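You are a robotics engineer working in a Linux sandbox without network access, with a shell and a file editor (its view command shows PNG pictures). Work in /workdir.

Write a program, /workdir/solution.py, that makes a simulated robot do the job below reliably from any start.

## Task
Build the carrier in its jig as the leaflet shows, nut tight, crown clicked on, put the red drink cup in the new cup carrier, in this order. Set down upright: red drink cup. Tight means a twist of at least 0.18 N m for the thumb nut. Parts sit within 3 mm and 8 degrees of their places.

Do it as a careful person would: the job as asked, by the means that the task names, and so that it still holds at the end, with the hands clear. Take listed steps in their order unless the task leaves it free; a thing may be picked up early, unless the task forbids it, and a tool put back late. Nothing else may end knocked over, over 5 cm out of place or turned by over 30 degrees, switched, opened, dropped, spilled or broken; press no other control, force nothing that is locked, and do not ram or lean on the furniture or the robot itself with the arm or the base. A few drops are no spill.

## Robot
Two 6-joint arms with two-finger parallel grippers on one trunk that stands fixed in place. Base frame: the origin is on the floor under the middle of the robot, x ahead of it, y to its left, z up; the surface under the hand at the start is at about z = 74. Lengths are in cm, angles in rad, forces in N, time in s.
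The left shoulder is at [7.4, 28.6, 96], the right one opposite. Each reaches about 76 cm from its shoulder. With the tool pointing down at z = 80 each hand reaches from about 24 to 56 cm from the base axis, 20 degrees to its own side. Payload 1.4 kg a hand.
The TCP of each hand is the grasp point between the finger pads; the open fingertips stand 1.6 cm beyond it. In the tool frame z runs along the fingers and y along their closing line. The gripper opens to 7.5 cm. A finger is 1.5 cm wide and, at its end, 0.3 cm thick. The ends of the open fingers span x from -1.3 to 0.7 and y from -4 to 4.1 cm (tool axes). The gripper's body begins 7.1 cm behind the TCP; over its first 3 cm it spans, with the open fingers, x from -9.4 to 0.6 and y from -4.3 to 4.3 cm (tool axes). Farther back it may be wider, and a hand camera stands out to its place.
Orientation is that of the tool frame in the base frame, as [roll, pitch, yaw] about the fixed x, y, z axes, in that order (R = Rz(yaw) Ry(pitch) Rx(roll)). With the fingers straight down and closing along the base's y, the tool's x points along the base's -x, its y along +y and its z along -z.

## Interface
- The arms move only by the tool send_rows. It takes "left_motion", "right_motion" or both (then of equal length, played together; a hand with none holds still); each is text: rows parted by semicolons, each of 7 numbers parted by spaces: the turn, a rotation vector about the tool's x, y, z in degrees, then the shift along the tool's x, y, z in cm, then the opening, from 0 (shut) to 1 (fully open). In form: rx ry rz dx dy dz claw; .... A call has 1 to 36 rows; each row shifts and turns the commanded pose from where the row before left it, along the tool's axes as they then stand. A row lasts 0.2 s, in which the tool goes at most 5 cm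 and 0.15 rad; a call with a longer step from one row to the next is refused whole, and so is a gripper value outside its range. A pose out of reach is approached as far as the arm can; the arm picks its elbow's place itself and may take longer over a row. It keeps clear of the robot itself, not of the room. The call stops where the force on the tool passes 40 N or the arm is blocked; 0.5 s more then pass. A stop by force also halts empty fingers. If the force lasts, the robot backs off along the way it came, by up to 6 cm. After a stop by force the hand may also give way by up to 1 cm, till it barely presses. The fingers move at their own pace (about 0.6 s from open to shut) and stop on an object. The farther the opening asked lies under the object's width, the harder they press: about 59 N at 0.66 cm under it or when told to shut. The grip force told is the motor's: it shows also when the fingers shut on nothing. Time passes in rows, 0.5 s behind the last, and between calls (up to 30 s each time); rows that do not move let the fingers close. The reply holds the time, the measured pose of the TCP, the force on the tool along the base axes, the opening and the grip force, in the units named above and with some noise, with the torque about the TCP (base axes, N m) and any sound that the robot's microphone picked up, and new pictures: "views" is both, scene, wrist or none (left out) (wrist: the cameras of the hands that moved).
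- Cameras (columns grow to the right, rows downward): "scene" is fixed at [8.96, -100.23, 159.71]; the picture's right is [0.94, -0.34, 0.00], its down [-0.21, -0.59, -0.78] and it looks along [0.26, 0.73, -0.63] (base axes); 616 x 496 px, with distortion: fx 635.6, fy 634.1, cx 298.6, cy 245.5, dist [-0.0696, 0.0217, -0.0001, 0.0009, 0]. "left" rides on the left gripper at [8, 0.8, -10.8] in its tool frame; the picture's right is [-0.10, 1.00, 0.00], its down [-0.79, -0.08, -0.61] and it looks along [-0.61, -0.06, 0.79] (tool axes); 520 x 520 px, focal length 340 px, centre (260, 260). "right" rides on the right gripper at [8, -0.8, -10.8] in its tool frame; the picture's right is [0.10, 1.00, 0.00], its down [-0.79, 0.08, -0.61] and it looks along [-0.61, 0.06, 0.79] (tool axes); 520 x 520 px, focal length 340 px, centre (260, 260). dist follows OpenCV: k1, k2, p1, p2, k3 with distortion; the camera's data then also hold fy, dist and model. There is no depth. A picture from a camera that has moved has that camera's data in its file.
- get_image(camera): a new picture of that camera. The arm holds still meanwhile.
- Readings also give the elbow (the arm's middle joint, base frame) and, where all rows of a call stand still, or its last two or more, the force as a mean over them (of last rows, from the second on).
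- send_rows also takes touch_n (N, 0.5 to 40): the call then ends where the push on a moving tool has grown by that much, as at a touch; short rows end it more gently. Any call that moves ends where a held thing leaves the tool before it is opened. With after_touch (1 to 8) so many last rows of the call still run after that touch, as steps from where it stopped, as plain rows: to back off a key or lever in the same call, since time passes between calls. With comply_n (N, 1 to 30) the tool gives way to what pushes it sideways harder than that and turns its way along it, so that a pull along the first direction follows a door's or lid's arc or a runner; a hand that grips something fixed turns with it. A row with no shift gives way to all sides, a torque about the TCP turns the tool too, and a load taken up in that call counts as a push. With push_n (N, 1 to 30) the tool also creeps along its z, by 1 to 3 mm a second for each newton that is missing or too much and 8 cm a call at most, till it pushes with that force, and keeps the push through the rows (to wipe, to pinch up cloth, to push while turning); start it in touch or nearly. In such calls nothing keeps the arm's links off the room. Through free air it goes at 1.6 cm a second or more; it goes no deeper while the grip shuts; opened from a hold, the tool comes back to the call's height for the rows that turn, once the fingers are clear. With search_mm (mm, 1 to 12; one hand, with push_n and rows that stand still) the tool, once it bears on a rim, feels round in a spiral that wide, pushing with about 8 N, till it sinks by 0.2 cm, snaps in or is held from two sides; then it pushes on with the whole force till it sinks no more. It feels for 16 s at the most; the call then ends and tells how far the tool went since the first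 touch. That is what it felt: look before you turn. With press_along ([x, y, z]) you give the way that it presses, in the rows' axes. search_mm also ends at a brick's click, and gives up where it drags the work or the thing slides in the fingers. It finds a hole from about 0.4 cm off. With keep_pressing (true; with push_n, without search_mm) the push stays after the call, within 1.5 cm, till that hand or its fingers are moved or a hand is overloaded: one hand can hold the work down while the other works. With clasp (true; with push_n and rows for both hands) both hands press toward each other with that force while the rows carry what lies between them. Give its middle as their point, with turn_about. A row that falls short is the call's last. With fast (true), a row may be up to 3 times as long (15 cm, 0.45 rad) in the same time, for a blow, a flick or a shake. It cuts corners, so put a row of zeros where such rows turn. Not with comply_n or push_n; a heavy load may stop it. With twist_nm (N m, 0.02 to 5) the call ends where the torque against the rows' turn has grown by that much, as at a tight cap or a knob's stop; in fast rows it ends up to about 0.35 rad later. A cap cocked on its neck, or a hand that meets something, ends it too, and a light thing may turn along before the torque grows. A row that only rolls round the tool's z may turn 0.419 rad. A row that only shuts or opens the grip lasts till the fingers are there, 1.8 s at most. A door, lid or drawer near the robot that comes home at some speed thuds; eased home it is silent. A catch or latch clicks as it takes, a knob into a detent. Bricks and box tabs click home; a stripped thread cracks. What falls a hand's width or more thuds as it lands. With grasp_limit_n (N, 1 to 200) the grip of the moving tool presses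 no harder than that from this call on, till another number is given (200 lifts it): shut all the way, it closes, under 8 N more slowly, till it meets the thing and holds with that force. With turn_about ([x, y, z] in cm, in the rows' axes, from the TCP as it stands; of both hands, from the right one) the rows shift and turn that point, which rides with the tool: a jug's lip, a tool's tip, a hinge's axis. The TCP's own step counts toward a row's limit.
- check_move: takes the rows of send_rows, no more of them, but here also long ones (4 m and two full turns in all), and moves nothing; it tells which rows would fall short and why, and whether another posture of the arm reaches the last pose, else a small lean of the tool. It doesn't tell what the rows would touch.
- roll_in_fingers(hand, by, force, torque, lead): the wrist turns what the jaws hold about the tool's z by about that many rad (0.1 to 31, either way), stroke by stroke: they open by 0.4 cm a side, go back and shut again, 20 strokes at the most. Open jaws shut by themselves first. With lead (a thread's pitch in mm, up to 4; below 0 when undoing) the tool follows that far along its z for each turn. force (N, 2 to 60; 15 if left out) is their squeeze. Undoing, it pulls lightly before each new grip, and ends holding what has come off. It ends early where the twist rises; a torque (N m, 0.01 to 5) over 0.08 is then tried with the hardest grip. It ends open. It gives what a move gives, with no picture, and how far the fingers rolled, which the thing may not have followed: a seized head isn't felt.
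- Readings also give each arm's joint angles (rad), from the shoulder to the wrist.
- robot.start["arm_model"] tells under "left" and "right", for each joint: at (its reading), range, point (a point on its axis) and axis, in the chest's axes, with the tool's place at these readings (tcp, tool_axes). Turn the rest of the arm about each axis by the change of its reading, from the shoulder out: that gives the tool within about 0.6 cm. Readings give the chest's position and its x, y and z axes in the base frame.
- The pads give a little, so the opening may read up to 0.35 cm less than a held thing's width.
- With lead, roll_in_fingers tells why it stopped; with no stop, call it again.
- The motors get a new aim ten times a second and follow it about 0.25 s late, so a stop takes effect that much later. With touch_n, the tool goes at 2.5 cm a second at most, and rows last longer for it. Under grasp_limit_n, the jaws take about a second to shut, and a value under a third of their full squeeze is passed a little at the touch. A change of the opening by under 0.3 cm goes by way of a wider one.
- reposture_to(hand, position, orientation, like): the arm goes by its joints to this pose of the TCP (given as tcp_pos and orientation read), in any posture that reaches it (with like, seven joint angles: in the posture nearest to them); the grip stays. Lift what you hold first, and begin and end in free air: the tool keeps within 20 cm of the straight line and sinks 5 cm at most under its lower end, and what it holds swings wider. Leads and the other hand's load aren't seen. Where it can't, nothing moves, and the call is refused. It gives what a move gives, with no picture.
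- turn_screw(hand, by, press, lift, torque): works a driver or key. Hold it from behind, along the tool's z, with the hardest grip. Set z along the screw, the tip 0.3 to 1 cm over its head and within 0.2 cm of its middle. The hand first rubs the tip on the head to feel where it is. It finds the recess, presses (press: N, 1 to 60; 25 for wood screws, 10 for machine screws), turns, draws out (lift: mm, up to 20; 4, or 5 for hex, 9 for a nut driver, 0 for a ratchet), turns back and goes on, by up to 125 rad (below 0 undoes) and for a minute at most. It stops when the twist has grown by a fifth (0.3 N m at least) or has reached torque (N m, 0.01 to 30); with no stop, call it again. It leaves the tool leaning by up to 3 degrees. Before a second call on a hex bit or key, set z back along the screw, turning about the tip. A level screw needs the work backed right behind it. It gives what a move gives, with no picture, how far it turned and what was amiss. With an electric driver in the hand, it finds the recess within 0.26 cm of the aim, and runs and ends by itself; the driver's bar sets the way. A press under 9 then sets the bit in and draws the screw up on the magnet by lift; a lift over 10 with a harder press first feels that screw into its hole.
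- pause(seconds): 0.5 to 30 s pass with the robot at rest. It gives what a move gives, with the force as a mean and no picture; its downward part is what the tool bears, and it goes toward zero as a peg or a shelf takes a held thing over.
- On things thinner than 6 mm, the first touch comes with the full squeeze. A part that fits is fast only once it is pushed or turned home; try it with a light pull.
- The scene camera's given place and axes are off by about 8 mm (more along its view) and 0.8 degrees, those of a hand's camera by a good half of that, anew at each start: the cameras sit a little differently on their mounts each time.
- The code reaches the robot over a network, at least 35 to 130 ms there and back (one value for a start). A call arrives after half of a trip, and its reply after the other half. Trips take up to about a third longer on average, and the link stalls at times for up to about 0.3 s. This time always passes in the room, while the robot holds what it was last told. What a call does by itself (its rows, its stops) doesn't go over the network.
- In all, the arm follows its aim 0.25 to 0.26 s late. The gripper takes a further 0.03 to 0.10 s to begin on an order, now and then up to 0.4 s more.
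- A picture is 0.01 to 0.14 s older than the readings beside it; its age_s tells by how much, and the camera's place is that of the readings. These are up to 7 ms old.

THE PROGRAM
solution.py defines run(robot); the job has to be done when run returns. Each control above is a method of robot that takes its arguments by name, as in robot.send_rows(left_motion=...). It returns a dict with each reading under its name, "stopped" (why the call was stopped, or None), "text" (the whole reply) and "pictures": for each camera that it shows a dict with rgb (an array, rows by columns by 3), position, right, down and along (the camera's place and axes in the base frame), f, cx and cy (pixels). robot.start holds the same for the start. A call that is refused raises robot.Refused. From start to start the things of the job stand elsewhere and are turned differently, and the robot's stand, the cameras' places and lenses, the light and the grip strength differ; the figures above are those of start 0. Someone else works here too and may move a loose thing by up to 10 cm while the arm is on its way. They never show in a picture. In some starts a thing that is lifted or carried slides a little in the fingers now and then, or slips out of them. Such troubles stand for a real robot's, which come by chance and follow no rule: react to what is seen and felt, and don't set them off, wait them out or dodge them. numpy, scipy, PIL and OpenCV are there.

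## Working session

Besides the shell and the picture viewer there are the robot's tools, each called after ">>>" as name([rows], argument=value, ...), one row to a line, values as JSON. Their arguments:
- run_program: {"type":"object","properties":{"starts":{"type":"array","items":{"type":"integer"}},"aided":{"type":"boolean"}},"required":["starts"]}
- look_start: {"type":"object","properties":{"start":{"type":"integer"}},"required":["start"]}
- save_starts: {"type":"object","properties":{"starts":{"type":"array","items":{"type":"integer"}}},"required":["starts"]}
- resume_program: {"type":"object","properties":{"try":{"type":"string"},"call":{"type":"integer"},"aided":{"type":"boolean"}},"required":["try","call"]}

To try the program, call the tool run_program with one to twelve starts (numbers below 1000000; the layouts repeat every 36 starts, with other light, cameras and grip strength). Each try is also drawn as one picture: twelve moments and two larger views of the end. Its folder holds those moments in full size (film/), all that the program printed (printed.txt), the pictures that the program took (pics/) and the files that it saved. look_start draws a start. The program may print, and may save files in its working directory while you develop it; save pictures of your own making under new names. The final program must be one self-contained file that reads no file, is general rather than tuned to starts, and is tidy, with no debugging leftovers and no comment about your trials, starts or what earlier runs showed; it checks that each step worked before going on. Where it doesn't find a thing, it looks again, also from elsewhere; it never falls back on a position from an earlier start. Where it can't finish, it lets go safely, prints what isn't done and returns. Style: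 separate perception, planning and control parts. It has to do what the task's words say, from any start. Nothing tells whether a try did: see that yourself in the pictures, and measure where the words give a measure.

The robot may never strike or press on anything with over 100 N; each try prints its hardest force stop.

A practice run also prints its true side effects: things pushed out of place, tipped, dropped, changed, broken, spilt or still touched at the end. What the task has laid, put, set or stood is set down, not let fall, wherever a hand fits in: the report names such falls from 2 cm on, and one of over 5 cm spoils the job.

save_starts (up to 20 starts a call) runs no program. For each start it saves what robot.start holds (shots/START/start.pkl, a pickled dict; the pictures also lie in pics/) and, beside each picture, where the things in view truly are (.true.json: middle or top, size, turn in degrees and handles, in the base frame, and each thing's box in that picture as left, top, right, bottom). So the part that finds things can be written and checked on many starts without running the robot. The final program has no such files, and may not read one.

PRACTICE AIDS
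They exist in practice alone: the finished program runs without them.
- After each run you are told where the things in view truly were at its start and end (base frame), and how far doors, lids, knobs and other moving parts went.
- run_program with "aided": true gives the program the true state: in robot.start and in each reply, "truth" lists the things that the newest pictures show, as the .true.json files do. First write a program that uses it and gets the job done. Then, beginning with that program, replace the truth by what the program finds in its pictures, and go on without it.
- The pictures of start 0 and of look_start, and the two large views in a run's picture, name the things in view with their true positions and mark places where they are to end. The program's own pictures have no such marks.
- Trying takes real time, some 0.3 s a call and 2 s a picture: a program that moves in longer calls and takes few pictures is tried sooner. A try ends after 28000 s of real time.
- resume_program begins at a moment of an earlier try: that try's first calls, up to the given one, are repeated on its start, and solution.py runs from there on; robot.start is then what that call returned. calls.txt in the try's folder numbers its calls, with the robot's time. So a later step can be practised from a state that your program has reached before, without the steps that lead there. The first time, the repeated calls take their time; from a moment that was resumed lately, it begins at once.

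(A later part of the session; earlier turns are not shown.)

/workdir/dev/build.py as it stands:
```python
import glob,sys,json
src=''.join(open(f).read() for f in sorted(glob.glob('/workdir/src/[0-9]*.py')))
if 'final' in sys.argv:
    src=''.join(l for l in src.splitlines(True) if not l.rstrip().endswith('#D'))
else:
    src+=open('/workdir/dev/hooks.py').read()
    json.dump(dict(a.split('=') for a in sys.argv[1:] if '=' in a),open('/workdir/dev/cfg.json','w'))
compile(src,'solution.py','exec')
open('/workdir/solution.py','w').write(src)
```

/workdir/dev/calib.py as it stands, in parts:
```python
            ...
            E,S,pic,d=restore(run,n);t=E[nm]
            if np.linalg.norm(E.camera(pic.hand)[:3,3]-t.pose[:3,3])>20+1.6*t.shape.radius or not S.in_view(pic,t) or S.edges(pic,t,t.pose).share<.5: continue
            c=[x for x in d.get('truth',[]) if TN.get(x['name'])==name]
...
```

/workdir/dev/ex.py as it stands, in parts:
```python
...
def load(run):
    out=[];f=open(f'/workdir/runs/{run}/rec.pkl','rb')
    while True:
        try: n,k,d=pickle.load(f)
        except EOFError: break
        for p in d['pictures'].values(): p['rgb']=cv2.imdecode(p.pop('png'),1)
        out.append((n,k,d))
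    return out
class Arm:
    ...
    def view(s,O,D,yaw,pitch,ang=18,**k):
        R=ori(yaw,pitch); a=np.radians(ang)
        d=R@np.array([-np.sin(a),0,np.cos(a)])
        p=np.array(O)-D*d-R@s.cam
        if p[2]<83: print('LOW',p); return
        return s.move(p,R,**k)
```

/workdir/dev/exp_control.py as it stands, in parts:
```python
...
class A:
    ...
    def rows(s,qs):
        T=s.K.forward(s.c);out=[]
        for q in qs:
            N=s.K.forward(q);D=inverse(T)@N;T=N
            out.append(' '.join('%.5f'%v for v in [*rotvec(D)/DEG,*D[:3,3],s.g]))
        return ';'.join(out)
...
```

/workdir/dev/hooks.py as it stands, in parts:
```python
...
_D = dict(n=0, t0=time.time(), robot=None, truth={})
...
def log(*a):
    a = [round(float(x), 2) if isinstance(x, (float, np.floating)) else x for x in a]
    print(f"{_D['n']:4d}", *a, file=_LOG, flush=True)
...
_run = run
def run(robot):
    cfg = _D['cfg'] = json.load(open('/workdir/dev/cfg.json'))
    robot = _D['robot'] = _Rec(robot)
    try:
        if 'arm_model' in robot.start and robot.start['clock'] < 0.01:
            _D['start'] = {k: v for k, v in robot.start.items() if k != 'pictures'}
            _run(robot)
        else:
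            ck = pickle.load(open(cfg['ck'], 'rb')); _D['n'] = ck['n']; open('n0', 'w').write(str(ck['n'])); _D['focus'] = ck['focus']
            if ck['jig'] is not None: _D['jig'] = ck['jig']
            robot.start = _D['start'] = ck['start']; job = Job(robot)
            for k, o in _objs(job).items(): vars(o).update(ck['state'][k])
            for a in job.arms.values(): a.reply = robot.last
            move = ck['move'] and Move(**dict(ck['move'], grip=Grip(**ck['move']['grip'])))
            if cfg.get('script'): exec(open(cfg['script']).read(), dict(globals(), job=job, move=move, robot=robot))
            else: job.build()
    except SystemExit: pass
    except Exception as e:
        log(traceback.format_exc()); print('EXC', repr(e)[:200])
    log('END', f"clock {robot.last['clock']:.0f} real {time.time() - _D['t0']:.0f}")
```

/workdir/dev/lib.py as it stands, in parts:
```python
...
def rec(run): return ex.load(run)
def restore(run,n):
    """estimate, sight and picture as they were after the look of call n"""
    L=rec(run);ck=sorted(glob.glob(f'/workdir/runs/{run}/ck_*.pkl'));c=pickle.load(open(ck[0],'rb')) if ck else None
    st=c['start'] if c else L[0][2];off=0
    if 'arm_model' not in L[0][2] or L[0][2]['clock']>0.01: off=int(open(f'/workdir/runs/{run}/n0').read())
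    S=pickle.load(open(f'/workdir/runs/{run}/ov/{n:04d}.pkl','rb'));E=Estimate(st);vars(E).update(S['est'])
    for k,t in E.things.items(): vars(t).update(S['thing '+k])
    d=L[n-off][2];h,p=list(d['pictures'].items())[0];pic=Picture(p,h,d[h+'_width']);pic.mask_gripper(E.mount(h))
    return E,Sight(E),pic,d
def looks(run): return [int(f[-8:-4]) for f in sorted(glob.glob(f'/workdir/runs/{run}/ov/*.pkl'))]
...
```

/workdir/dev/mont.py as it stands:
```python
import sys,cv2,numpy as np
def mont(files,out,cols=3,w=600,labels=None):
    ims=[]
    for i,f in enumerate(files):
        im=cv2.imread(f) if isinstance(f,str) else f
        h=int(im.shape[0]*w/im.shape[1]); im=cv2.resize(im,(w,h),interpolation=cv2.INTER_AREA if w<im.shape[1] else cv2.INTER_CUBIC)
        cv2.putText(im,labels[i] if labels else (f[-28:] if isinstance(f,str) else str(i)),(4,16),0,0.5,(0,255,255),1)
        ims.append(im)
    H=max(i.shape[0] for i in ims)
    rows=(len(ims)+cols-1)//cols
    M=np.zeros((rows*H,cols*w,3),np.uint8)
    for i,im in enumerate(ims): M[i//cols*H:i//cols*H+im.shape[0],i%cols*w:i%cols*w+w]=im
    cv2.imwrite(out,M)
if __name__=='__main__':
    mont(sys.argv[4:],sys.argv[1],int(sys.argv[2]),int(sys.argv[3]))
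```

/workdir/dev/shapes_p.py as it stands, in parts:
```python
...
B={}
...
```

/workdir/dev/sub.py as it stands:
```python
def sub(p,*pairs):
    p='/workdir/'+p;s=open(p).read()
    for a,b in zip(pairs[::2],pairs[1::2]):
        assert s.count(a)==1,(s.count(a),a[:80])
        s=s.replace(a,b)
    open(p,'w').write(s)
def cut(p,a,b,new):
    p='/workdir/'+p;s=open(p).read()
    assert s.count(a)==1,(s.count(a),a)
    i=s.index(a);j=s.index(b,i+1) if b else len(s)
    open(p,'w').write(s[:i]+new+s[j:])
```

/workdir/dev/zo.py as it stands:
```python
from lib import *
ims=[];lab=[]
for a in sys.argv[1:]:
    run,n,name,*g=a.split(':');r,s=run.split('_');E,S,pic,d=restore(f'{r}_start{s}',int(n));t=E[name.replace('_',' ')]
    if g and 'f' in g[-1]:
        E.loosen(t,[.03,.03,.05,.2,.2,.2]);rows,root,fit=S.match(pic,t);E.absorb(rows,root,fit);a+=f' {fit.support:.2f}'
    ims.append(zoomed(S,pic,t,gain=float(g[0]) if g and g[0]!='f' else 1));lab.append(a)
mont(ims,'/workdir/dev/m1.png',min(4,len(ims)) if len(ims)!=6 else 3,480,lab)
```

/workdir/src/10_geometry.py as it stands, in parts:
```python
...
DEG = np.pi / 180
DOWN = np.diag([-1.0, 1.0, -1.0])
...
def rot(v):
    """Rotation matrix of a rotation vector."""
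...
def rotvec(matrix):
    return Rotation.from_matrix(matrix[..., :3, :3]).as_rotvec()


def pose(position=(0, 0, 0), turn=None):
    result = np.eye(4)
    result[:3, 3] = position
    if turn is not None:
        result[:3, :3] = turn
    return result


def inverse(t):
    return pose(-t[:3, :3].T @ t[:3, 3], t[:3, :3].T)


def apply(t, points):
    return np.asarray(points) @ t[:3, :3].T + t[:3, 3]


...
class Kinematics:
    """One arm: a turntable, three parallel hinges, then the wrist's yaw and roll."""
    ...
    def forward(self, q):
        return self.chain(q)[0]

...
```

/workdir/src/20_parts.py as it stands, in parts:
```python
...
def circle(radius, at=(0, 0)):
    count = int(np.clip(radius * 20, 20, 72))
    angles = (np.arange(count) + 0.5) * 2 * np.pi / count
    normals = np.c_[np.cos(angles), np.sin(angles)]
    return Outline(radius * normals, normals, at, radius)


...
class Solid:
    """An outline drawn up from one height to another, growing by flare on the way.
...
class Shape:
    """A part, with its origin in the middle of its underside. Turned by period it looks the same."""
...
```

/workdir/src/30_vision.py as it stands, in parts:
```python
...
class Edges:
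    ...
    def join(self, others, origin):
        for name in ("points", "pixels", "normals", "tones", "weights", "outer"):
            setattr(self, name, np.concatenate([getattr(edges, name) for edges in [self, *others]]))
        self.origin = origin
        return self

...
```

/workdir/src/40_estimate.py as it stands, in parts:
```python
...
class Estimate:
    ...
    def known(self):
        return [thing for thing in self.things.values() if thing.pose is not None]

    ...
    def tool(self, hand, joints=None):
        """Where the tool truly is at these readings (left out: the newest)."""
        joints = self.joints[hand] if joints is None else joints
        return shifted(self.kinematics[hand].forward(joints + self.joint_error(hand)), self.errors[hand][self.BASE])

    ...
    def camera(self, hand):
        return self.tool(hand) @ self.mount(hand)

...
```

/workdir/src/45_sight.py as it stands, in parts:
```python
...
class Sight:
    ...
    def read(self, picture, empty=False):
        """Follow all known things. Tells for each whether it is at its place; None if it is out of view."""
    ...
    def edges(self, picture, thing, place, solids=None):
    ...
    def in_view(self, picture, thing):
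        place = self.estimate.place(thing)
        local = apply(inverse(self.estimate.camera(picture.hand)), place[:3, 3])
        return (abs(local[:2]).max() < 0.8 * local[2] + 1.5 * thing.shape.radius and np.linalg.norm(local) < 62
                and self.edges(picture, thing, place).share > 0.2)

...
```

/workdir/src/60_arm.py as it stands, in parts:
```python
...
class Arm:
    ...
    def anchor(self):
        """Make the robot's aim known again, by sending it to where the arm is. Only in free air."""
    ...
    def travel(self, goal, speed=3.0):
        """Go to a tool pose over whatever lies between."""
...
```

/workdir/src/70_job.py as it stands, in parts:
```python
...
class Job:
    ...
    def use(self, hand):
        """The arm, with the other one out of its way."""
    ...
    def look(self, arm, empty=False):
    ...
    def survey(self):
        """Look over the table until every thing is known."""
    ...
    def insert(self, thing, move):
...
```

```bash
cd /workdir; grep -v "settle" runs/013_start1/log.txt | awk '!/look/ || NR<30' | cut -c1-170
```

```text
 233 move nut left 0.17 3.0
 235   look l jig she was nut | nut true [-15.3  -3.3   0.8] y-49.0 t0 est [-15.37  -3.18   0.78] y0.6 t0.0
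 237   look l jig she was nut | nut true [-15.3  -3.3   0.8] y-49.0 t0 est [-15.37  -3.19   0.78] y0.6 t0.0
 239   look l nut | nut true [-15.3  -3.3   0.8] y-49.0 t0 est [-15.37  -3.19   0.78] y0.6 t0.0
 241   look l nut | nut true [-15.3  -3.3   0.8] y-49.0 t0 est [-15.37  -3.19   0.78] y0.6 t0.0
 241 before grip [-1.34  0.26 -1.84] [0.7 0.  0.8]
 242 gripped 2.58 [-1.3  0.5  4.6]
 243   look l nut | nut true [-15.4  -3.4   0.8] y-49.0 t0 est [-15.45  -3.28   0.8 ] y0.6 t0.3
 245   look l jig she nut | nut true [-15.5  -3.3   3.1] y-49.0 t0 est [-15.53  -3.21   3.12] y0.7 t0.5
 247   look l jig crod she cro was nut | nut true [ 0.   0.  10.7] y-30.0 t0 est [ 0.07 -0.01 10.73] y19.6 t0.1
 249   look l jig crod she cro was nut | nut true [ 0.1 -0.1  8.4] y-30.0 t1 est [ 0.1  -0.03  8.33] y19.7 t0.7
 249 ===== over nut clock 410 real 276
 251   look l jig crod she cro was nut | nut true [0.1 0.1 7.6] y-30.0 t0 est [0.12 0.09 7.55] y19.7 t0.5
 256 hover [-0.1   0.   21.08] [-4.5  2.8 -0.7]
 257 lowered [-0.42  0.14 11.44] [0.9 0.3 1.1]
 258   look l jig she was nut | nut true [-0.1  0.   6.5] y-30.0 t0 est [-0.12  0.08  6.47] y19.2 t0.2
 258 seen [-1.21  0.09 11.43]
 258 ===== on nut clock 423 real 288
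 258 0 [-145.   90.]
 258 2 [-145.   90.]
 258 4 [-145.   90.]
 258 6 [-145.   90.]
 258 8 [-140.   90.]
 258 10 [-140.   85.]
 258 12 [-140.   85.]
 258 14 [-140.   85.]
 258 16 [-140.   85.]
 258 18 [-135.   85.]
 258 20 [-135.   80.]
 258 22 [-135.   80.]
 258 24 [-135.   80.]
 260   T  sole [45.2, 10.0, 77.7] y-91.0 t0  nut [44.5, 10.0, 80.1] y-120.0 t0
 263 stroke 0 miss [ 3.01 -0.64  3.57] [ 3.59 -0.91  2.28] off [-0.71 -0.76  7.91]
 263   T  sole [45.2, 10.0, 77.7] y-91.0 t0  nut [44.5, 10.0, 80.1] y-120.0 t0
 265    w 2.61 2.58 18.7 [ 0.3 -0.5 -0.4] [ 4.4 -1.5 -0.9] tq -0.03 0.06 lag [ 0.58 -2.64  1.46 -1.62 -0.38 -1.46]
 269 stroke 1 miss [ 0.72  3.92 -0.38] [1.42 0.88 1.01] off [-0.82 -0.75  7.84]
 269   T  sole [45.2, 10.0, 77.7] y-91.0 t0  nut [44.4, 10.0, 80.1] y140.0 t0
 271    w 2.49 2.46 17.3 [-4.5  1.7  0. ] [ 4.5 -2.7 -0.2] tq -0.04 0.09 lag [ 0.29 -1.85  1.02 -0.96 -0.28 -1.4 ]
 275 stroke 2 miss [-0.1   3.23 -0.78] [-2.56 -0.27 -2.8 ] off [-0.96 -0.74  7.65]
 275   T  sole [45.2, 10.0, 77.7] y-91.0 t0  nut [44.4, 10.0, 80.1] y38.0 t0
 277    w 2.49 2.44 19.0 [-2.8  0.1  0. ] [ 2.1 -3.9  1.5] tq -0.07 0.09 lag [ 0.1  -2.    1.46 -0.79  1.13 -1.78]
 281 stroke 3 miss [ 1.03  2.07 -0.5 ] [1.38 0.47 0.19] off [-1.04 -0.63  7.48]
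 281   T  sole [45.2, 10.0, 77.7] y-91.0 t0  nut [44.4, 10.0, 80.1] y-55.0 t0
 283    w 2.55 2.55 18.3 [ 0.6 -0.4  0.4] [ 4.6 -3.3 -1. ] tq -0.04 0.06 lag [ 0.35 -2.26  1.2  -1.24  0.77 -1.45]
 286 stroke 4 miss [ 1.07  0.74 -0.36] [ 1.07  0.74 -0.36] off [-1.04 -0.76  7.25]
 286   T  sole [45.2, 9.9, 77.7] y-91.0 t0  nut [44.5, 9.9, 80.0] y-152.0 t0
 288    w 2.61 2.61 18.3 [ 3.6 -2.2  0.6] [ 4.  -0.6 -0.2] tq -0.03 0.06 lag [ 0.46 -2.58  1.39 -1.64  0.48 -1.77]
 292 stroke 5 miss [ 2.18  3.49 -0.77] [ 0.21 -0.23 -0.13] off [-1.09 -0.74  7.04]
 292   T  sole [45.3, 10.1, 77.7] y-92.0 t0  nut [44.5, 10.1, 80.0] y110.0 t0
 294    w 2.61 2.61 18.8 [-1.4  0.2  1.5] [ 3.3 -1.8 -0.6] tq -0.02 0.06 lag [ 0.36 -2.33  1.58 -1.6  -0.47 -1.43]
 298 stroke 6 miss [2.77 2.79 1.04] [0.86 0.95 0.39] off [-1.1  -0.88  6.79]
 298   T  sole [45.3, 10.1, 77.7] y-92.0 t0  nut [44.5, 10.1, 80.0] y11.0 t0
 300    w 2.55 2.55 18.3 [ 2.6 -1.7  0.1] [ 3.9 -2.2  0.5] tq -0.04 0.07 lag [ 0.4  -2.62  1.43 -1.48 -0.48 -1.72]
 304 stroke 7 miss [ 0.06  3.34 -2.2 ] [-0.09 -0.52 -0.86] off [-1.19 -0.74  6.48]
 304   T  sole [45.3, 10.1, 77.7] y-92.0 t0  nut [44.5, 10.1, 79.9] y-88.0 t0
 306    w 2.46 2.46 16.5 [ 3.3 -2.5  0.1] [ 3.9 -1.7 -0.6] tq -0.03 0.08 lag [ 0.44 -2.37  1.2  -1.38 -0.07 -1.42]
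 310 stroke 8 miss [-0.09  3.28 -1.25] [-0.76  1.26 -0.88] off [-1.19 -0.83  6.23]
 310   T  sole [45.3, 10.1, 77.7] y-92.0 t0  nut [44.5, 10.1, 79.9] y172.0 t0
 312    w 2.55 2.44 18.7 [ 3.1 -2.2  1. ] [ 3.3 -3.1  0.6] tq -0.04 0.07 lag [ 0.2  -2.32  1.29 -0.99  1.1  -1.7 ]
 316 stroke 9 miss [1.23 1.78 1.28] [-0.42 -1.26  1.18] off [-1.17 -0.83  5.89]
 316   T  sole [45.3, 10.1, 77.7] y-92.0 t0  nut [44.5, 10.1, 79.9] y81.0 t0
 318    w 2.55 2.44 19.2 [ 4.5 -2.6  0. ] [ 3.3 -2.4 -0.6] tq 0.03 0.04 lag [ 0.26 -2.28  0.99 -1.03 -0.44 -1.28]
 322 stroke 10 miss [ 0.46  3.43 -0.34] [ 0.75  0.41 -0.46] off [-1.22 -0.74  5.58]
 322   T  sole [45.3, 10.1, 77.7] y-92.0 t0  nut [44.5, 10.1, 79.8] y-10.0 t0
 324    w 2.55 2.55 18.0 [ 2.2 -1.3  0.1] [ 2.7 -2.6 -0.1] tq -0.06 0.09 lag [ 0.18 -2.43  1.35 -1.15  0.92 -1.63]
 328 stroke 11 miss [ 1.19  1.69 -0.53] [ 1.29 -0.58  0.42] off [-1.2  -0.75  5.13]
 328   T  sole [45.3, 10.1, 77.7] y-92.0 t0  nut [44.5, 10.1, 79.8] y-107.0 t0
 330    w 2.61 2.61 16.6 [ 3.4 -2.  -0.9] [ 3.3 -1.9 -0.4] tq 0.06 0.07 lag [ 0.28 -2.56  1.18 -1.46 -0.47 -1.67]
 334 stroke 12 miss [-0.68  3.22 -3.53] [-0.68  0.06 -2.48] off [-1.12 -0.8   4.83]
 334   T  sole [45.3, 10.1, 77.7] y-92.0 t0  nut [44.5, 10.1, 79.8] y155.0 t0
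 336    w 2.61 2.61 17.9 [-0.1 -0.8  2.3] [ 2.  -2.5 -0.1] tq -0.05 0.08 lag [ 0.13 -2.27  1.39 -1.5   0.93 -1.98]
 340 stroke 13 miss [-0.7   3.34 -3.25] [-0.71  0.08 -0.95] off [-1.18 -0.82  4.44]
 340   T  sole [45.3, 10.1, 77.7] y-92.0 t0  nut [44.5, 10.1, 79.7] y56.0 t0
 342    w 2.55 2.55 18.3 [ 4.  -2.4 -0.2] [ 5.3 -4.2 -1.8] tq -0.07 0.09 lag [ 0.19 -2.5   0.99 -1.36 -0.27 -1.55]
 346 stroke 14 miss [-1.57  2.47 -5.61] [-0.63  1.04 -4.15] off [-1.38 -0.22  4.06]
 346   T  sole [45.3, 10.1, 77.7] y-92.0 t0  nut [44.5, 10.1, 79.7] y-44.0 t0
 348    w 2.46 2.46 19.3 [-1.8  1.2  2.2] [ 2.5 -1.7 -0.7] tq -0.03 0.06 lag [ 0.41 -2.27  1.2  -1.63  0.9  -1.48]
 352 stroke 15 miss [-1.1   1.16 -3.67] [-0.78  1.33 -1.79] off [-1.39 -0.06  3.73]
 352   T  sole [45.3, 10.1, 77.7] y-92.0 t0  nut [44.5, 10.1, 79.7] y-143.0 t0
 354    w 2.55 2.44 19.1 [-1.4  0.8  3.4] [ 3.5 -2.2  0.5] tq -0.06 0.06 lag [ 0.4  -1.93  1.27 -1.07 -0.11 -1.67]
 358 stroke 16 miss [ 1.14  1.85 -0.99] [ 0.78  0.4  -0.55] off [-1.31 -0.15  3.4 ]
 358   T  sole [45.3, 10.0, 77.7] y-91.0 t0  nut [44.5, 10.0, 79.6] y126.0 t0
 360    w 2.55 2.55 18.3 [-4.3  0.6 -0.2] [ 4.  -3.5  1.2] tq -0.06 0.04 lag [ 0.3  -1.87  1.09 -1.19 -0.38 -1.49]
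 364 stroke 17 miss [1.42 2.51 0.81] [-0.29 -0.12  0.83] off [-1.3  -0.25  3.02]
 364   T  sole [45.3, 10.0, 77.7] y-91.0 t0  nut [44.5, 10.0, 79.6] y28.0 t0
 366    w 2.61 2.61 18.6 [ 2.5 -2.5  0.4] [ 3.3 -2.5 -0.9] tq -0.05 0.07 lag [ 0.29 -2.39  1.18 -1.67  0.83 -1.68]
 370 stroke 18 miss [-0.55  2.86 -0.79] [-0.28 -1.37  0.22] off [-1.26 -0.38  2.76]
 370   T  sole [45.3, 10.1, 77.7] y-92.0 t0  nut [44.5, 10.1, 79.6] y-70.0 t0
 372    w 2.61 2.61 19.1 [ 3.9 -2.2  0.3] [ 5.4 -2.2 -0.7] tq -0.08 0.09 lag [ 0.42 -2.16  0.96 -1.3  -0.27 -1.56]
 376 stroke 19 miss [ 0.54  2.87 -1.96] [ 0.16  0.35 -1.47] off [-1.21 -0.43  2.47]
 376   T  sole [45.2, 10.1, 77.7] y-92.0 t0  nut [44.5, 10.1, 79.5] y-169.0 t0
 378    w 2.55 2.55 17.4 [-4.4  1.5  0.6] [ 3.  -2.4  0.6] tq -0.04 0.08 lag [ 0.28 -1.87  1.42 -1.88  0.81 -1.75]
 382 stroke 20 miss [0.1  1.98 1.59] [ 0.35 -0.36  1.66] off [-1.32 -0.4   2.14]
 382   T  sole [45.3, 10.1, 77.7] y-92.0 t0  nut [44.5, 10.1, 79.5] y91.0 t0
 384    w 2.46 2.46 20.0 [ 5.1 -2.7  0. ] [ 3.8 -2.9  0. ] tq -0.08 0.09 lag [ 0.37 -2.13  0.79 -0.99 -0.44 -1.11]
 388 stroke 21 miss [0.51 2.38 1.14] [0.3  0.2  1.02] off [-1.28 -0.57  1.88]
 388   T  sole [45.2, 10.1, 77.7] y-92.0 t0  nut [44.5, 10.1, 79.4] y-8.0 t0
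 390    w 2.55 2.49 16.3 [ 2.8 -2.2  0.4] [ 3.1 -1.9  0.6] tq -0.04 0.0 lag [ 0.19 -2.42  1.19 -1.55  0.86 -1.48]
 394 stroke 22 miss [-0.24  2.66 -1.34] [ 0.77 -0.5   1.47] off [-1.21 -0.7   1.53]
 394   T  sole [45.3, 10.1, 77.7] y-92.0 t0  nut [44.5, 10.1, 79.4] y-102.0 t0
 396    w 2.58 2.44 16.5 [ 2.9 -1.6 -0.5] [ 1.4 -1.5 -0.5] tq -0.04 0.24 lag [ 0.33 -2.    0.89 -0.66 -0.24 -2.81]
 400 stroke 23 miss [2.03 3.19 0.4 ] [ 0.15 -0.78 -0.43] off [-1.27 -0.66  1.3 ]
 400   T  sole [45.3, 10.1, 77.7] y-92.0 t0  nut [44.5, 10.1, 79.4] y174.0 t0
 402 STOPPED left stopped in row 16 (left hand): the held thing left the tool; the commanded pose is now the measured one []
 402    w 2.52 0.0 0.1 [-4.7  0.8  0.5] [-1.  -0.2 -1.3] tq -0.01 -0.05 lag [0. 0. 0. 0. 0. 0.]
 406 stroke 24 miss [-0.98 -2.01  1.6 ] [ 0.14 -2.71  1.24] off [-1.26 -0.61  1.24]
 406   T  sole [45.3, 10.1, 77.7] y-92.0 t0  nut [44.5, 10.1, 79.4] y165.0 t0
 408    w 2.61 2.58 17.4 [ 4.  -1.   0.7] [ 3.9 -2.1 -0.3] tq 0.1 0.09 lag [ 0.71 -2.53  1.94 -2.25 -1.02 -4.11]
 412 stroke 25 miss [2.32 1.8  1.53] [ 0.32 -0.81 -0.68] off [-1.3  -0.65  1.15]
 412   T  sole [45.3, 10.1, 77.7] y-92.0 t0  nut [44.5, 10.1, 79.4] y164.0 t0
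 414 STOPPED left stopped in row 17 (left hand): the held thing left the tool; the commanded pose is now the measured one []
 414    w 2.61 0.0 4.5 [ 2.4 -2.2 -0.6] [-1.3  1.4 -1.9] tq -0.03 -0.04 lag [0. 0. 0. 0. 0. 0.]
 418 stroke 26 miss [1.71 0.65 3.8 ] [ 3.88 -0.35  2.05] off [-1.26 -0.67  1.13]
 418   T  sole [45.2, 10.1, 77.7] y-92.0 t0  nut [44.5, 10.1, 79.4] y163.0 t0
 420 STOPPED left stopped in row 17 (left hand): the held thing left the tool; the commanded pose is now the measured one []
 420    w 2.61 0.0 38.8 [ 6.4 -2.8  0. ] [-3.3  1.8 -0.3] tq -0.01 -0.01 lag [0. 0. 0. 0. 0. 0.]
 424 stroke 27 miss [0.17 1.96 2.27] [0.8  1.47 0.55] off [-1.23 -0.74  1.09]
 424   T  sole [45.2, 10.0, 77.7] y-92.0 t0  nut [44.4, 10.1, 79.4] y163.0 t0
 426 STOPPED left stopped in row 17 (left hand): the held thing left the tool; the commanded pose is now the measured one []
 426    w 2.61 0.0 0.2 [ 2.3 -2.5 -0.3] [-1.6  1.2 -0.1] tq -0.03 -0.06 lag [0. 0. 0. 0. 0. 0.]
 430 stroke 28 miss [2.11 4.08 0.5 ] [ 3.76 -0.99  0.24] off [-1.23 -0.73  1.06]
 430   T  sole [45.2, 10.1, 77.7] y-92.0 t0  nut [44.5, 10.1, 79.4] y163.0 t0
 432 STOPPED left stopped in row 15 (left hand): the held thing left the tool; the commanded pose is now the measured one []
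 432    w 2.61 0.0 0.0 [-4.6 -0.1  0.5] [-2.4  1.7  0.3] tq -0.01 -0.06 lag [0. 0. 0. 0. 0. 0.]
 436 stroke 29 miss [-1.93  2.03  2.15] [ 1.53 -1.45 -0.89] off [-1.28 -0.7   1.13]
 436   T  sole [45.3, 10.1, 77.7] y-91.0 t0  nut [44.5, 10.1, 79.4] y163.0 t0
 438 STOPPED left stopped in row 16 (left hand): the held thing left the tool; the commanded pose is now the measured one []
 438    w 2.61 0.0 0.1 [ 2.  -2.4 -0.4] [-4.   2.8 -1.5] tq 0.0 -0.02 lag [0. 0. 0. 0. 0. 0.]
 439 END clock 842 real 698
```

```bash
cd /workdir/dev; python3 - <<'E'
from lib import *
L=rec('013_start1')
for n in (400,412,418,424,430):
    E,S,pic,d=restore('013_start1',max(k for k in looks('013_start1') if k<=n))
    for k in (n,n+1,n+2):
        d=L[k-233][2];q=np.array(d['left_joint angles'])[Kinematics.JOINTS];T=E.tool('left',q)
        print(k,apply(inverse(T),apply(E['nut'].pose,[0,0,1.1])),d['left_width'],d['left_torque'],end=' | ')
    print()
print(L[402-233][2]['text'][-300:])
E
python3 zo.py 013_1:399:nut 013_1:411:nut 013_1:258:nut
```

```text
400 [ 0.02 -0.11  0.95] 4.03 [-0.04, -0.07, -0.05] | 401 [-0.06 -0.17  0.94] 2.52 [-0.1, -0.1, -0.01] | 402 [2.02 0.05 0.69] 0.0 [0.05, 0.06, -0.05] | 
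412 [-0.02 -0.02  1.13] 3.97 [0.05, 0.07, -0.01] | 413 [-0.01  0.05  1.13] 2.61 [0.1, 0.06, -0.03] | 414 [2.08 0.09 0.7 ] 0.0 [-0.01, 0.05, -0.04] | 
418 [-0.26 -0.14  0.83] 4.0 [-0.03, 0.05, -0.03] | 419 [-0.13  0.    0.99] 2.61 [0.1, 0.18, -0.01] | 420 [2.03 0.01 0.8 ] 0.0 [-0.08, -0.01, -0.01] | 
424 [-0.07  0.13  0.99] 4.0 [0.05, -0.01, 0.02] | 425 [-0.14  0.01  1.09] 2.61 [0.09, 0.01, -0.03] | 426 [1.98 0.   0.88] 0.0 [-0.04, 0.03, -0.06] | 
430 [-0.31 -0.29  0.9 ] 4.0 [-0.01, -0.05, -0.02] | 431 [-0.15 -0.23  1.02] 2.61 [-0.05, -0.03, -0.01] | 432 [ 1.96 -0.01  0.87] 0.0 [-0.04, 0.01, -0.06] | 
ht_elbow: [5.18, -29.39, 122.2]
left joints allow a turn about the tool's z of: [1.571, -2.443]
chest position: [-0.0, -0.01, 95.98]
chest axes: [[1.0, 0.0, 0.0], [0.0, 1.0, 0.0], [0.0, 0.0, 1.0]]
stopped in row 16 (left hand): the held thing left the tool; the commanded pose is now the measured one
```

View /workdir/dev/m1.png

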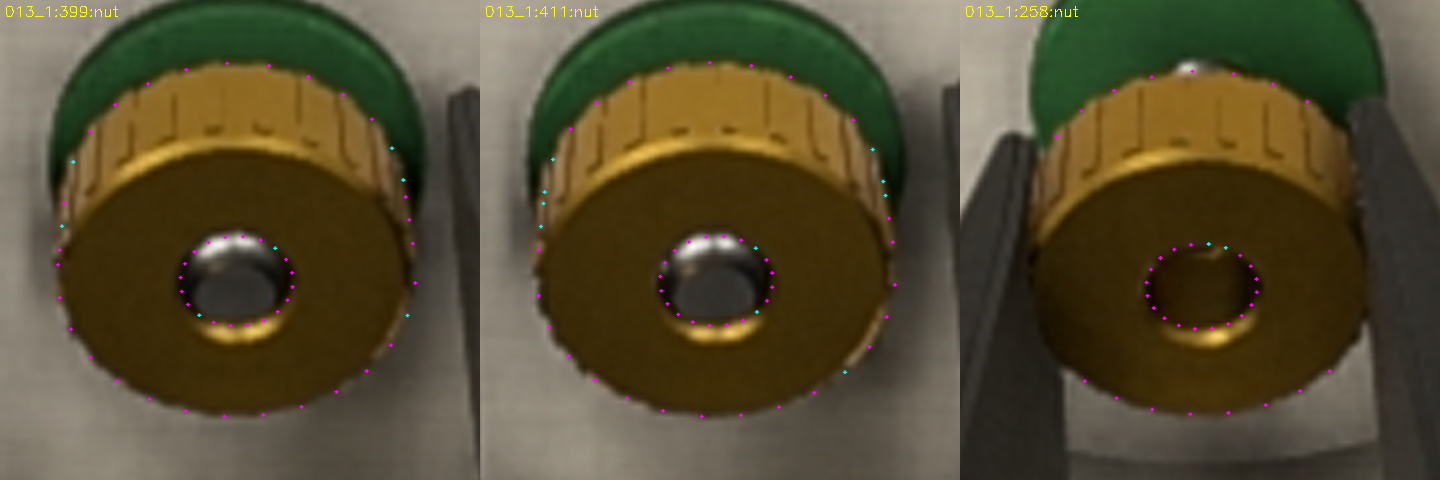

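```bash
cd /workdir/dev; python3 - <<'E'
from lib import *
out=[]
for run in ('011_start0','011_start1','011_start11','010_start1','010_start11'):
    for name in ('crown','cup'):
        best=[]
        for n in looks(run):
            S0=pickle.load(open(f'/workdir/runs/{run}/ov/{n:04d}.pkl','rb'))
            if S0['thing '+name]['pose'] is None: continue
            E,S,pic,d=restore(run,n);t=E[name]
            if S.in_view(pic,t) and S.edges(pic,t,t.pose).share>.85: best.append((np.linalg.norm(E.camera(pic.hand)[:3,3]-t.pose[:3,3]).round(0),n))
        print(run,name,sorted(best)[:3])
E
```

```text
011_start0 crown [(np.float64(41.0), 14), (np.float64(42.0), 20), (np.float64(48.0), 16)]
011_start0 cup [(np.float64(40.0), 20), (np.float64(47.0), 18)]
011_start1 crown [(np.float64(42.0), 14), (np.float64(48.0), 20), (np.float64(54.0), 7)]
011_start1 cup [(np.float64(38.0), 20), (np.float64(46.0), 18)]
011_start11 crown [(np.float64(40.0), 20), (np.float64(49.0), 18)]
011_start11 cup []
010_start1 crown [(np.float64(42.0), 14), (np.float64(48.0), 20), (np.float64(54.0), 7)]
010_start1 cup [(np.float64(38.0), 20), (np.float64(46.0), 18)]
010_start11 crown [(np.float64(40.0), 20), (np.float64(49.0), 18)]
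010_start11 cup [(np.float64(46.0), 20)]
```

```bash
cd /workdir; cat > dev/scr/views.py <<'E'
E=job.estimate
if len(E.known())<12: job.survey()
for name in('crown','cup'):
    t=E[name];_D['focus']=name;arm=job.use('right');arm.opening=7.5
    for dist,pit,hd in((30,[5,10,15],[0]),(24,range(0,36,5),[-35]),(24,range(0,36,5),[35]),(20,range(0,36,5),[0]),(24,[25,30,35],[0]),(20,range(0,36,5),[70,60]),(20,range(0,36,5),[-70,-60])):
        g=job.planner.view('right',t.pose[:3,3]+2*Z,dist,pit,hd)
        if g is None: log('none',dist,hd);continue
        arm.travel(g,4.0);job.look(arm,True)
        if t.pose is None: break
raise SystemExit
E
cat > /tmp/p.py <<'E'
import sys;sys.path.insert(0,'/workdir/dev')
from sub import *
sub('dev/hooks.py','''            _run(robot)
''','''            if cfg.get('script'): exec(open(cfg['script']).read(), dict(globals(), job=Job(robot), robot=robot))
            else: _run(robot)
''')
E
python3 /tmp/p.py; python3 dev/build.py script=/workdir/dev/scr/views.py
```

```text
(no output)
```

>>> run_program(starts=[0,1,5,3], aided=true)

```text
start 0: the program ran to its end; ended at 105 s after 48 calls; force stops 0; side effects: none; picture: runs/014_start0/film.png
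truly, at the start (base frame, cm): carrier jig middle [39.5, 0.0, 74.8], turned -90.0 degrees; carrier sole middle [48.9, 32.0, 77.7], turned -93.0 degrees; ballast weight middle [36.6, 32.1, 75.7], turned -93.0 degrees; sensor magnet middle [23.9, 16.4, 75.0], turned 127.0 degrees; sensor magnet middle [29.2, 7.1, 75.0], turned -147.0 degrees; carrier shell middle [48.6, 18.2, 77.2], turned -93.0 degrees; washer middle [38.4, -15.3, 76.2], turned -92.0 degrees; thumb nut middle [27.9, -33.0, 74.8], turned 20.0 degrees; carrier crown middle [47.3, -21.2, 77.0], turned -162.0 degrees; red drink cup middle [42.2, -36.3, 78.1], turned -87.0 degrees; new cup carrier top [47.3, -21.2, 77.8], turned -162.0 degrees; crown parts board middle [45.3, -19.1, 75.0], turned -92.0 degrees; sole parts board middle [43.8, 25.2, 74.6], turned -93.0 degrees
truly, at the end (base frame, cm): carrier jig middle [39.5, 0.0, 74.8], turned -90.0 degrees; carrier sole middle [48.9, 32.0, 77.7], turned -93.0 degrees; ballast weight middle [36.6, 32.1, 75.7], turned -93.0 degrees; sensor magnet middle [29.2, 7.1, 75.0], turned -147.0 degrees; carrier shell middle [48.6, 18.2, 77.2], turned -93.0 degrees; washer middle [38.4, -15.3, 76.2], turned -92.0 degrees; thumb nut middle [27.9, -33.0, 74.8], turned 20.0 degrees; carrier crown middle [47.3, -21.2, 77.0], turned -162.0 degrees; red drink cup middle [42.2, -36.3, 78.1], turned -87.0 degrees; new cup carrier top [47.3, -21.2, 77.8], turned -162.0 degrees; crown parts board middle [45.3, -19.1, 75.0], turned -92.0 degrees; sole parts board middle [43.8, 25.2, 74.6], turned -93.0 degrees

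start 1: the program ran to its end; ended at 118 s after 48 calls; force stops 0; side effects: none; picture: runs/014_start1/film.png
truly, at the start (base frame, cm): carrier jig middle [44.5, 10.0, 74.8], turned -90.0 degrees; carrier sole middle [53.7, 44.6, 77.7], turned -105.0 degrees; ballast weight middle [41.8, 47.3, 75.7], turned -105.0 degrees; sensor magnet middle [30.3, 14.8, 75.0], turned 28.0 degrees; sensor magnet middle [28.6, 28.7, 75.0], turned -100.0 degrees; carrier shell middle [50.5, 31.2, 77.2], turned -105.0 degrees; washer middle [37.5, -6.6, 76.2], turned -85.0 degrees; thumb nut middle [29.2, 6.7, 74.8], turned -139.0 degrees; carrier crown middle [52.1, -8.2, 77.0], turned -77.0 degrees; red drink cup middle [42.5, -26.3, 78.1], turned -169.0 degrees; new cup carrier top [52.1, -8.2, 77.8], turned -77.0 degrees; crown parts board middle [44.8, -9.5, 75.0], turned -85.0 degrees; sole parts board middle [47.3, 39.1, 74.6], turned -105.0 degrees
truly, at the end (base frame, cm): carrier jig middle [44.5, 10.0, 74.8], turned -90.0 degrees; carrier sole middle [53.7, 44.6, 77.7], turned -105.0 degrees; ballast weight middle [41.8, 47.3, 75.7], turned -105.0 degrees; sensor magnet middle [30.3, 14.8, 75.0], turned 28.0 degrees; sensor magnet middle [28.6, 28.7, 75.0], turned -100.0 degrees; carrier shell middle [50.5, 31.2, 77.2], turned -105.0 degrees; washer middle [37.5, -6.6, 76.2], turned -85.0 degrees; thumb nut middle [29.2, 6.7, 74.8], turned -139.0 degrees; carrier crown middle [52.1, -8.2, 77.0], turned -77.0 degrees; red drink cup middle [42.5, -26.3, 78.1], turned -169.0 degrees; new cup carrier top [52.1, -8.2, 77.8], turned -77.0 degrees; crown parts board middle [44.8, -9.5, 75.0], turned -85.0 degrees; sole parts board middle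 [47.3, 39.1, 74.6], turned -105.0 degrees

start 5: the program ran to its end; ended at 95 s after 44 calls; force stops 0; side effects: none; picture: runs/014_start5/film.png
truly, at the start (base frame, cm): carrier jig middle [49.5, 5.0, 74.8], turned -90.0 degrees; carrier sole middle [55.2, 36.1, 77.7], turned -91.0 degrees; ballast weight middle [42.9, 35.7, 75.7], turned -91.0 degrees; sensor magnet middle [30.9, 37.3, 75.0], turned -141.0 degrees; sensor magnet middle [33.5, 17.9, 75.0], turned -136.0 degrees; carrier shell middle [55.5, 22.3, 77.2], turned -91.0 degrees; washer middle [44.0, -9.3, 76.2], turned -99.0 degrees; thumb nut middle [32.0, -11.5, 74.8], turned -47.0 degrees; carrier crown middle [61.7, -17.2, 77.0], turned 141.0 degrees; red drink cup middle [49.0, -33.1, 78.1], turned 155.0 degrees; new cup carrier top [61.7, -17.2, 77.8], turned 141.0 degrees; crown parts board middle [50.4, -13.9, 75.0], turned -99.0 degrees; sole parts board middle [50.3, 29.1, 74.6], turned -91.0 degrees
truly, at the end (base frame, cm): carrier jig middle [49.5, 5.0, 74.8], turned -90.0 degrees; carrier sole middle [55.2, 36.1, 77.7], turned -91.0 degrees; ballast weight middle [42.9, 35.7, 75.7], turned -91.0 degrees; sensor magnet middle [30.9, 37.3, 75.0], turned -141.0 degrees; sensor magnet middle [33.5, 17.9, 75.0], turned -136.0 degrees; carrier shell middle [55.5, 22.3, 77.2], turned -91.0 degrees; washer middle [44.0, -9.3, 76.2], turned -99.0 degrees; thumb nut middle [32.0, -11.5, 74.8], turned -47.0 degrees; carrier crown middle [61.7, -17.2, 77.0], turned 141.0 degrees; red drink cup middle [49.0, -33.1, 78.1], turned 155.0 degrees; new cup carrier top [61.7, -17.2, 77.8], turned 141.0 degrees; crown parts board middle [50.4, -13.9, 75.0],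 turned -99.0 degrees; sole parts board middle [50.3, 29.1, 74.6], turned -91.0 degrees

start 3: the program ran to its end; ended at 103 s after 49 calls; force stops 0; side effects: none; picture: runs/014_start3/film.png
truly, at the start (base frame, cm): carrier jig middle [39.5, 5.0, 74.8], turned -90.0 degrees; carrier sole middle [42.0, 40.3, 77.7], turned -82.0 degrees; ballast weight middle [30.0, 38.0, 75.7], turned -82.0 degrees; sensor magnet middle [19.6, 17.5, 75.0], turned 134.0 degrees; sensor magnet middle [21.9, 38.5, 75.0], turned 65.0 degrees; carrier shell middle [44.4, 26.7, 77.2], turned -82.0 degrees; washer middle [30.6, -9.3, 76.2], turned -94.0 degrees; thumb nut middle [21.1, -3.1, 74.8], turned -43.0 degrees; carrier crown middle [50.2, -22.5, 76.7], turned -163.0 degrees; red drink cup middle [30.4, -29.0, 78.1], turned -151.0 degrees; new cup carrier top [50.3, -22.6, 77.5], turned -163.0 degrees; crown parts board middle [37.4, -13.3, 75.0], turned -94.0 degrees; sole parts board middle [38.3, 32.7, 74.6], turned -82.0 degrees
truly, at the end (base frame, cm): carrier jig middle [39.5, 5.0, 74.8], turned -90.0 degrees; carrier sole middle [42.0, 40.3, 77.7], turned -82.0 degrees; ballast weight middle [30.0, 38.0, 75.7], turned -82.0 degrees; sensor magnet middle [19.6, 17.5, 75.0], turned 134.0 degrees; sensor magnet middle [21.9, 38.5, 75.0], turned 65.0 degrees; carrier shell middle [44.4, 26.7, 77.2], turned -82.0 degrees; washer middle [30.6, -9.3, 76.2], turned -94.0 degrees; thumb nut middle [21.1, -3.1, 74.8], turned -43.0 degrees; carrier crown middle [50.2, -22.5, 76.7], turned -163.0 degrees; red drink cup middle [30.4, -29.0, 78.1], turned -151.0 degrees; new cup carrier top [50.3, -22.6, 77.5], turned -163.0 degrees; crown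 parts board middle [37.4, -13.3, 75.0], turned -94.0 degrees; sole parts board middle [38.3, 32.7, 74.6], turned -82.0 degrees
EXC Trouble('the arm was stopped on its way')
```

```bash
cd /workdir; for s in 0 3; do grep -v orient runs/014_start$s/log.txt | tail -n 16 | sed 's/look.*|//' | cut -c1-130; done; for s in 1 5; do grep -c crown runs/014_start$s/log.txt; done
```

```text
  20   look r crod cro cup was 
  22    crown true [  7.8 -21.2   3. ] y-72.0 t0 est [  7.9  -21.2    3.03] y-1.8 t0.0
  24    crown true [  7.8 -21.2   3. ] y-72.0 t0 est [  7.9  -21.19   3.03] y-1.8 t0.0
  26    crown true [  7.8 -21.2   3. ] y-72.0 t0 est [  7.91 -21.2    3.03] y-1.8 t0.0
  28    crown true [  7.8 -21.2   3. ] y-72.0 t0 est [  7.91 -21.2    3.03] y-1.8 t0.0
  30    crown true [  7.8 -21.2   3. ] y-72.0 t0 est [  7.91 -21.2    3.03] y-1.8 t0.0
  32    crown true [  7.8 -21.2   3. ] y-72.0 t0 est [  7.91 -21.2    3.02] y-1.8 t0.0
  34    crown true [  7.8 -21.2   3. ] y-72.0 t0 est [  7.91 -21.2    3.02] y-1.8 t0.0
  36    cup true [  2.7 -36.3   4.1] y3.0 t0 est [  2.91 -36.31   4.12] y-0.1 t0.0
  38    cup true [  2.7 -36.3   4.1] y3.0 t0 est [  2.88 -36.29   4.12] y-0.2 t0.0
  40    cup true [  2.7 -36.3   4.1] y3.0 t0 est [  2.86 -36.31   4.12] y-0.2 t0.1
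  42    cup true [  2.7 -36.3   4.1] y3.0 t0 est [  2.87 -36.32   4.12] y-0.2 t0.0
  44    cup true [  2.7 -36.3   4.1] y3.0 t0 est [  2.87 -36.32   4.12] y-0.2 t0.0
  46    cup true [  2.7 -36.3   4.1] y3.0 t0 est [  2.9  -36.31   4.12] y-0.2 t0.0
  48    cup true [  2.7 -36.3   4.1] y3.0 t0 est [  2.9  -36.31   4.12] y-0.2 t0.0
  48 END clock 105 real 94
  40    crown true [ 10.7 -27.5   2.7] y-73.0 t10 est [ 10.71 -27.63   2.79] y-1.1 t10.6
  42    cup true [ -9.1 -34.    4.1] y-61.0 t0 est [ -9.15 -34.21   4.14] y-0.8 t0.1
  44    cup true [ -9.1 -34.    4.1] y-61.0 t0 est [ -9.15 -34.21   4.15] y-0.9 t0.1
  46    cup true [ -9.1 -34.    4.1] y-61.0 t0 est [ -9.12 -34.21   4.15] y-0.8 t0.1
  48    cup true [ -9.1 -34.    4.1] y-61.0 t0 est [ -9.12 -34.22   4.15] y-0.9 t0.1
  49 STOPPED right None ['right hand out of reach, approached as far as the arm can']
  49 Traceback (most recent call last):
  File "solution.py", line 1647, in run
    if cfg.get('script'): exec(open(cfg['script']).read(), dict(globals(), job=Job(robot), robot=robot))
                          ~~~~^^^^^^^^^^^^^^^^^^^^^^^^^^^^^^^^^^^^^^^^^^^^^^^^^^^^^^^^^^^^^^^^^^^^^^^^^^
  File "<string>", line 8, in <module>
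  File "solution.py", line 1327, in travel
    raise Trouble("the arm was stopped on its way")
<run_path>.Trouble: the arm was stopped on its way

  49 END clock 103 real 95
8
5
```

```bash
cd /workdir/dev; python3 zo.py 014_0:28:crown 014_1:26:crown 014_3:40:crown 014_0:42:cup 014_1:40:cup 014_3:46:cup; python3 - <<'E'
from lib import *
L=rec('014_start3');n,k,d=L[49];print(d['text'][-420:]);print(d['right_joint angles'],L[48][2]['right_joint angles']);K=Kinematics(L[0][2],'right');print(K.low,K.high)
E
```

```text
ce: 0.1
right_joint angles: [0.127, -0.435, 0.0, 2.541, 0.593, 1.644, 0.031]
right_elbow: [-3.12, -31.19, 119.91]
right hand out of reach, approached as far as the arm can: row 6 (row 6: the arm would meet the robot's body; short by 0.3 cm and 0.035 rad)
right joints allow a turn about the tool's z of: [2.094, -2.269]
chest position: [0.01, -0.02, 96.02]
chest axes: [[1.0, 0.0, 0.0], [0.0, 1.0, 0.0], [0.0, 0.0, 1.0]]
[0.127, -0.435, 0.0, 2.541, 0.593, 1.644, 0.031] [0.101, 0.19, 0.0, 2.054, 0.866, 1.613, 0.0]
[-2.58 -1.54  0.03 -1.54  0.03 -2.06] [3.02 2.06 3.05 1.54 3.11 2.06]
```

View /workdir/dev/m1.png

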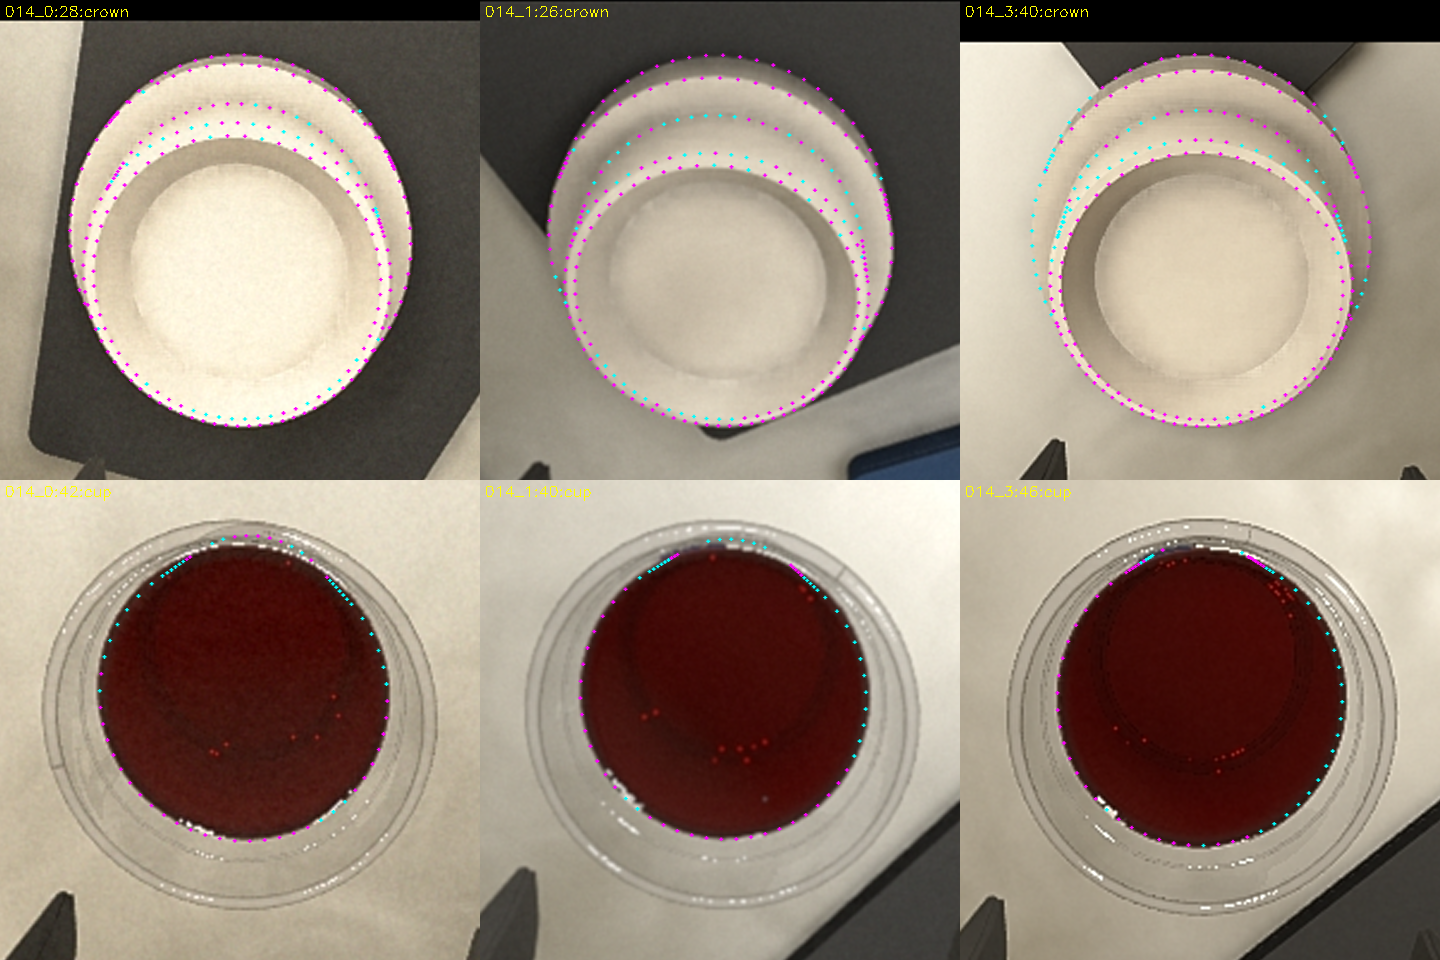

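```bash
cd /workdir; cat > dev/scr/near.py <<'E'
import re
arm=job.arms['right'];K=arm.kinematics;job.use('right');arm.anchor();T0=K.forward(arm.aim);out=[]
for ang,pit,yaw,z in itertools.product((0,50),(-10,0,20),(0,60,-60,105,-105),(76,81,87,93,100)):
    d=rot(ang*DEG*Z)@X;R=rot((ang+yaw)*DEG*Z)@DOWN;R=rot(-pit*DEG*np.cross(Z,d))@R
    Ts=[pose(K.base+r*d+z*Z,R) for r in range(36,5,-1)];rows=[];last=T0
    for T in Ts:
        s=inverse(last)@T;last=T;rows.append(' '.join(f'{v:.4f}' for v in [*rotvec(s)/DEG,*s[:3,3],1]))
    r=robot.check_move(right_motion=';'.join(rows));out.append((ang,pit,yaw,z,Ts,r['text']))
pickle.dump(out,open('near.pkl','wb'))
E
python3 dev/build.py script=/workdir/dev/scr/near.py
cat >> dev/shapes_p.py <<'E'
B['crown']=dict(R=4.87,z0=.05,z1=1.5,r=4.06,fl=.01,top=3.6,pr=3.,pf=.8,pz=2.6),lambda R,z0,z1,r,fl,top,pr,pf,pz:Shape([Solid(circle(R),z0,z1,"light"),Solid(circle(r),z1,top,"any",(Solid(circle(pr),pz,top,"any",flare=pf),),flare=fl),Solid(circle(pr),pz-.2,pz,"any",creases=False,weight=.6)],4.87,3.6)
B['cup']=dict(r=2.7,z0=.2,z1=6.05,fl=.6,R=3.85,top=8.1),lambda r,z0,z1,fl,R,top:Shape([Solid(circle(r),z0,z1,"dark",flare=fl,creases=False),Solid(circle(R),top-.06,top,"dark",(Solid(circle(3.6),7,9),),creases=False)],3.85,8.2)
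E
cd dev; sed -i 's/>20+1.6\*t.shape.radius/>22+1.6*t.shape.radius/' calib.py; python3 calib.py crown 014; python3 calib.py cup 014
```

```text
crown 18
  R=4.901(1.6) z0=0.140(6.7) z1=1.424(6.2) r=4.134(1.4) fl=-0.102(0.4) top=3.623(5.5) pr=2.998(1.2) pf=0.780(0.8) pz=2.633(5.9)
  support [0.8  0.85 0.89] dz 0.001 0.019 swell -0.0
cup 21
  r=2.848(1.4) z0=0.293(9.4) z1=5.997(7.0) fl=0.503(0.7) R=3.866(1.5) top=8.103(6.1)
  support [0.73 0.79 0.86] dz 0.0 0.031 swell -0.01
```

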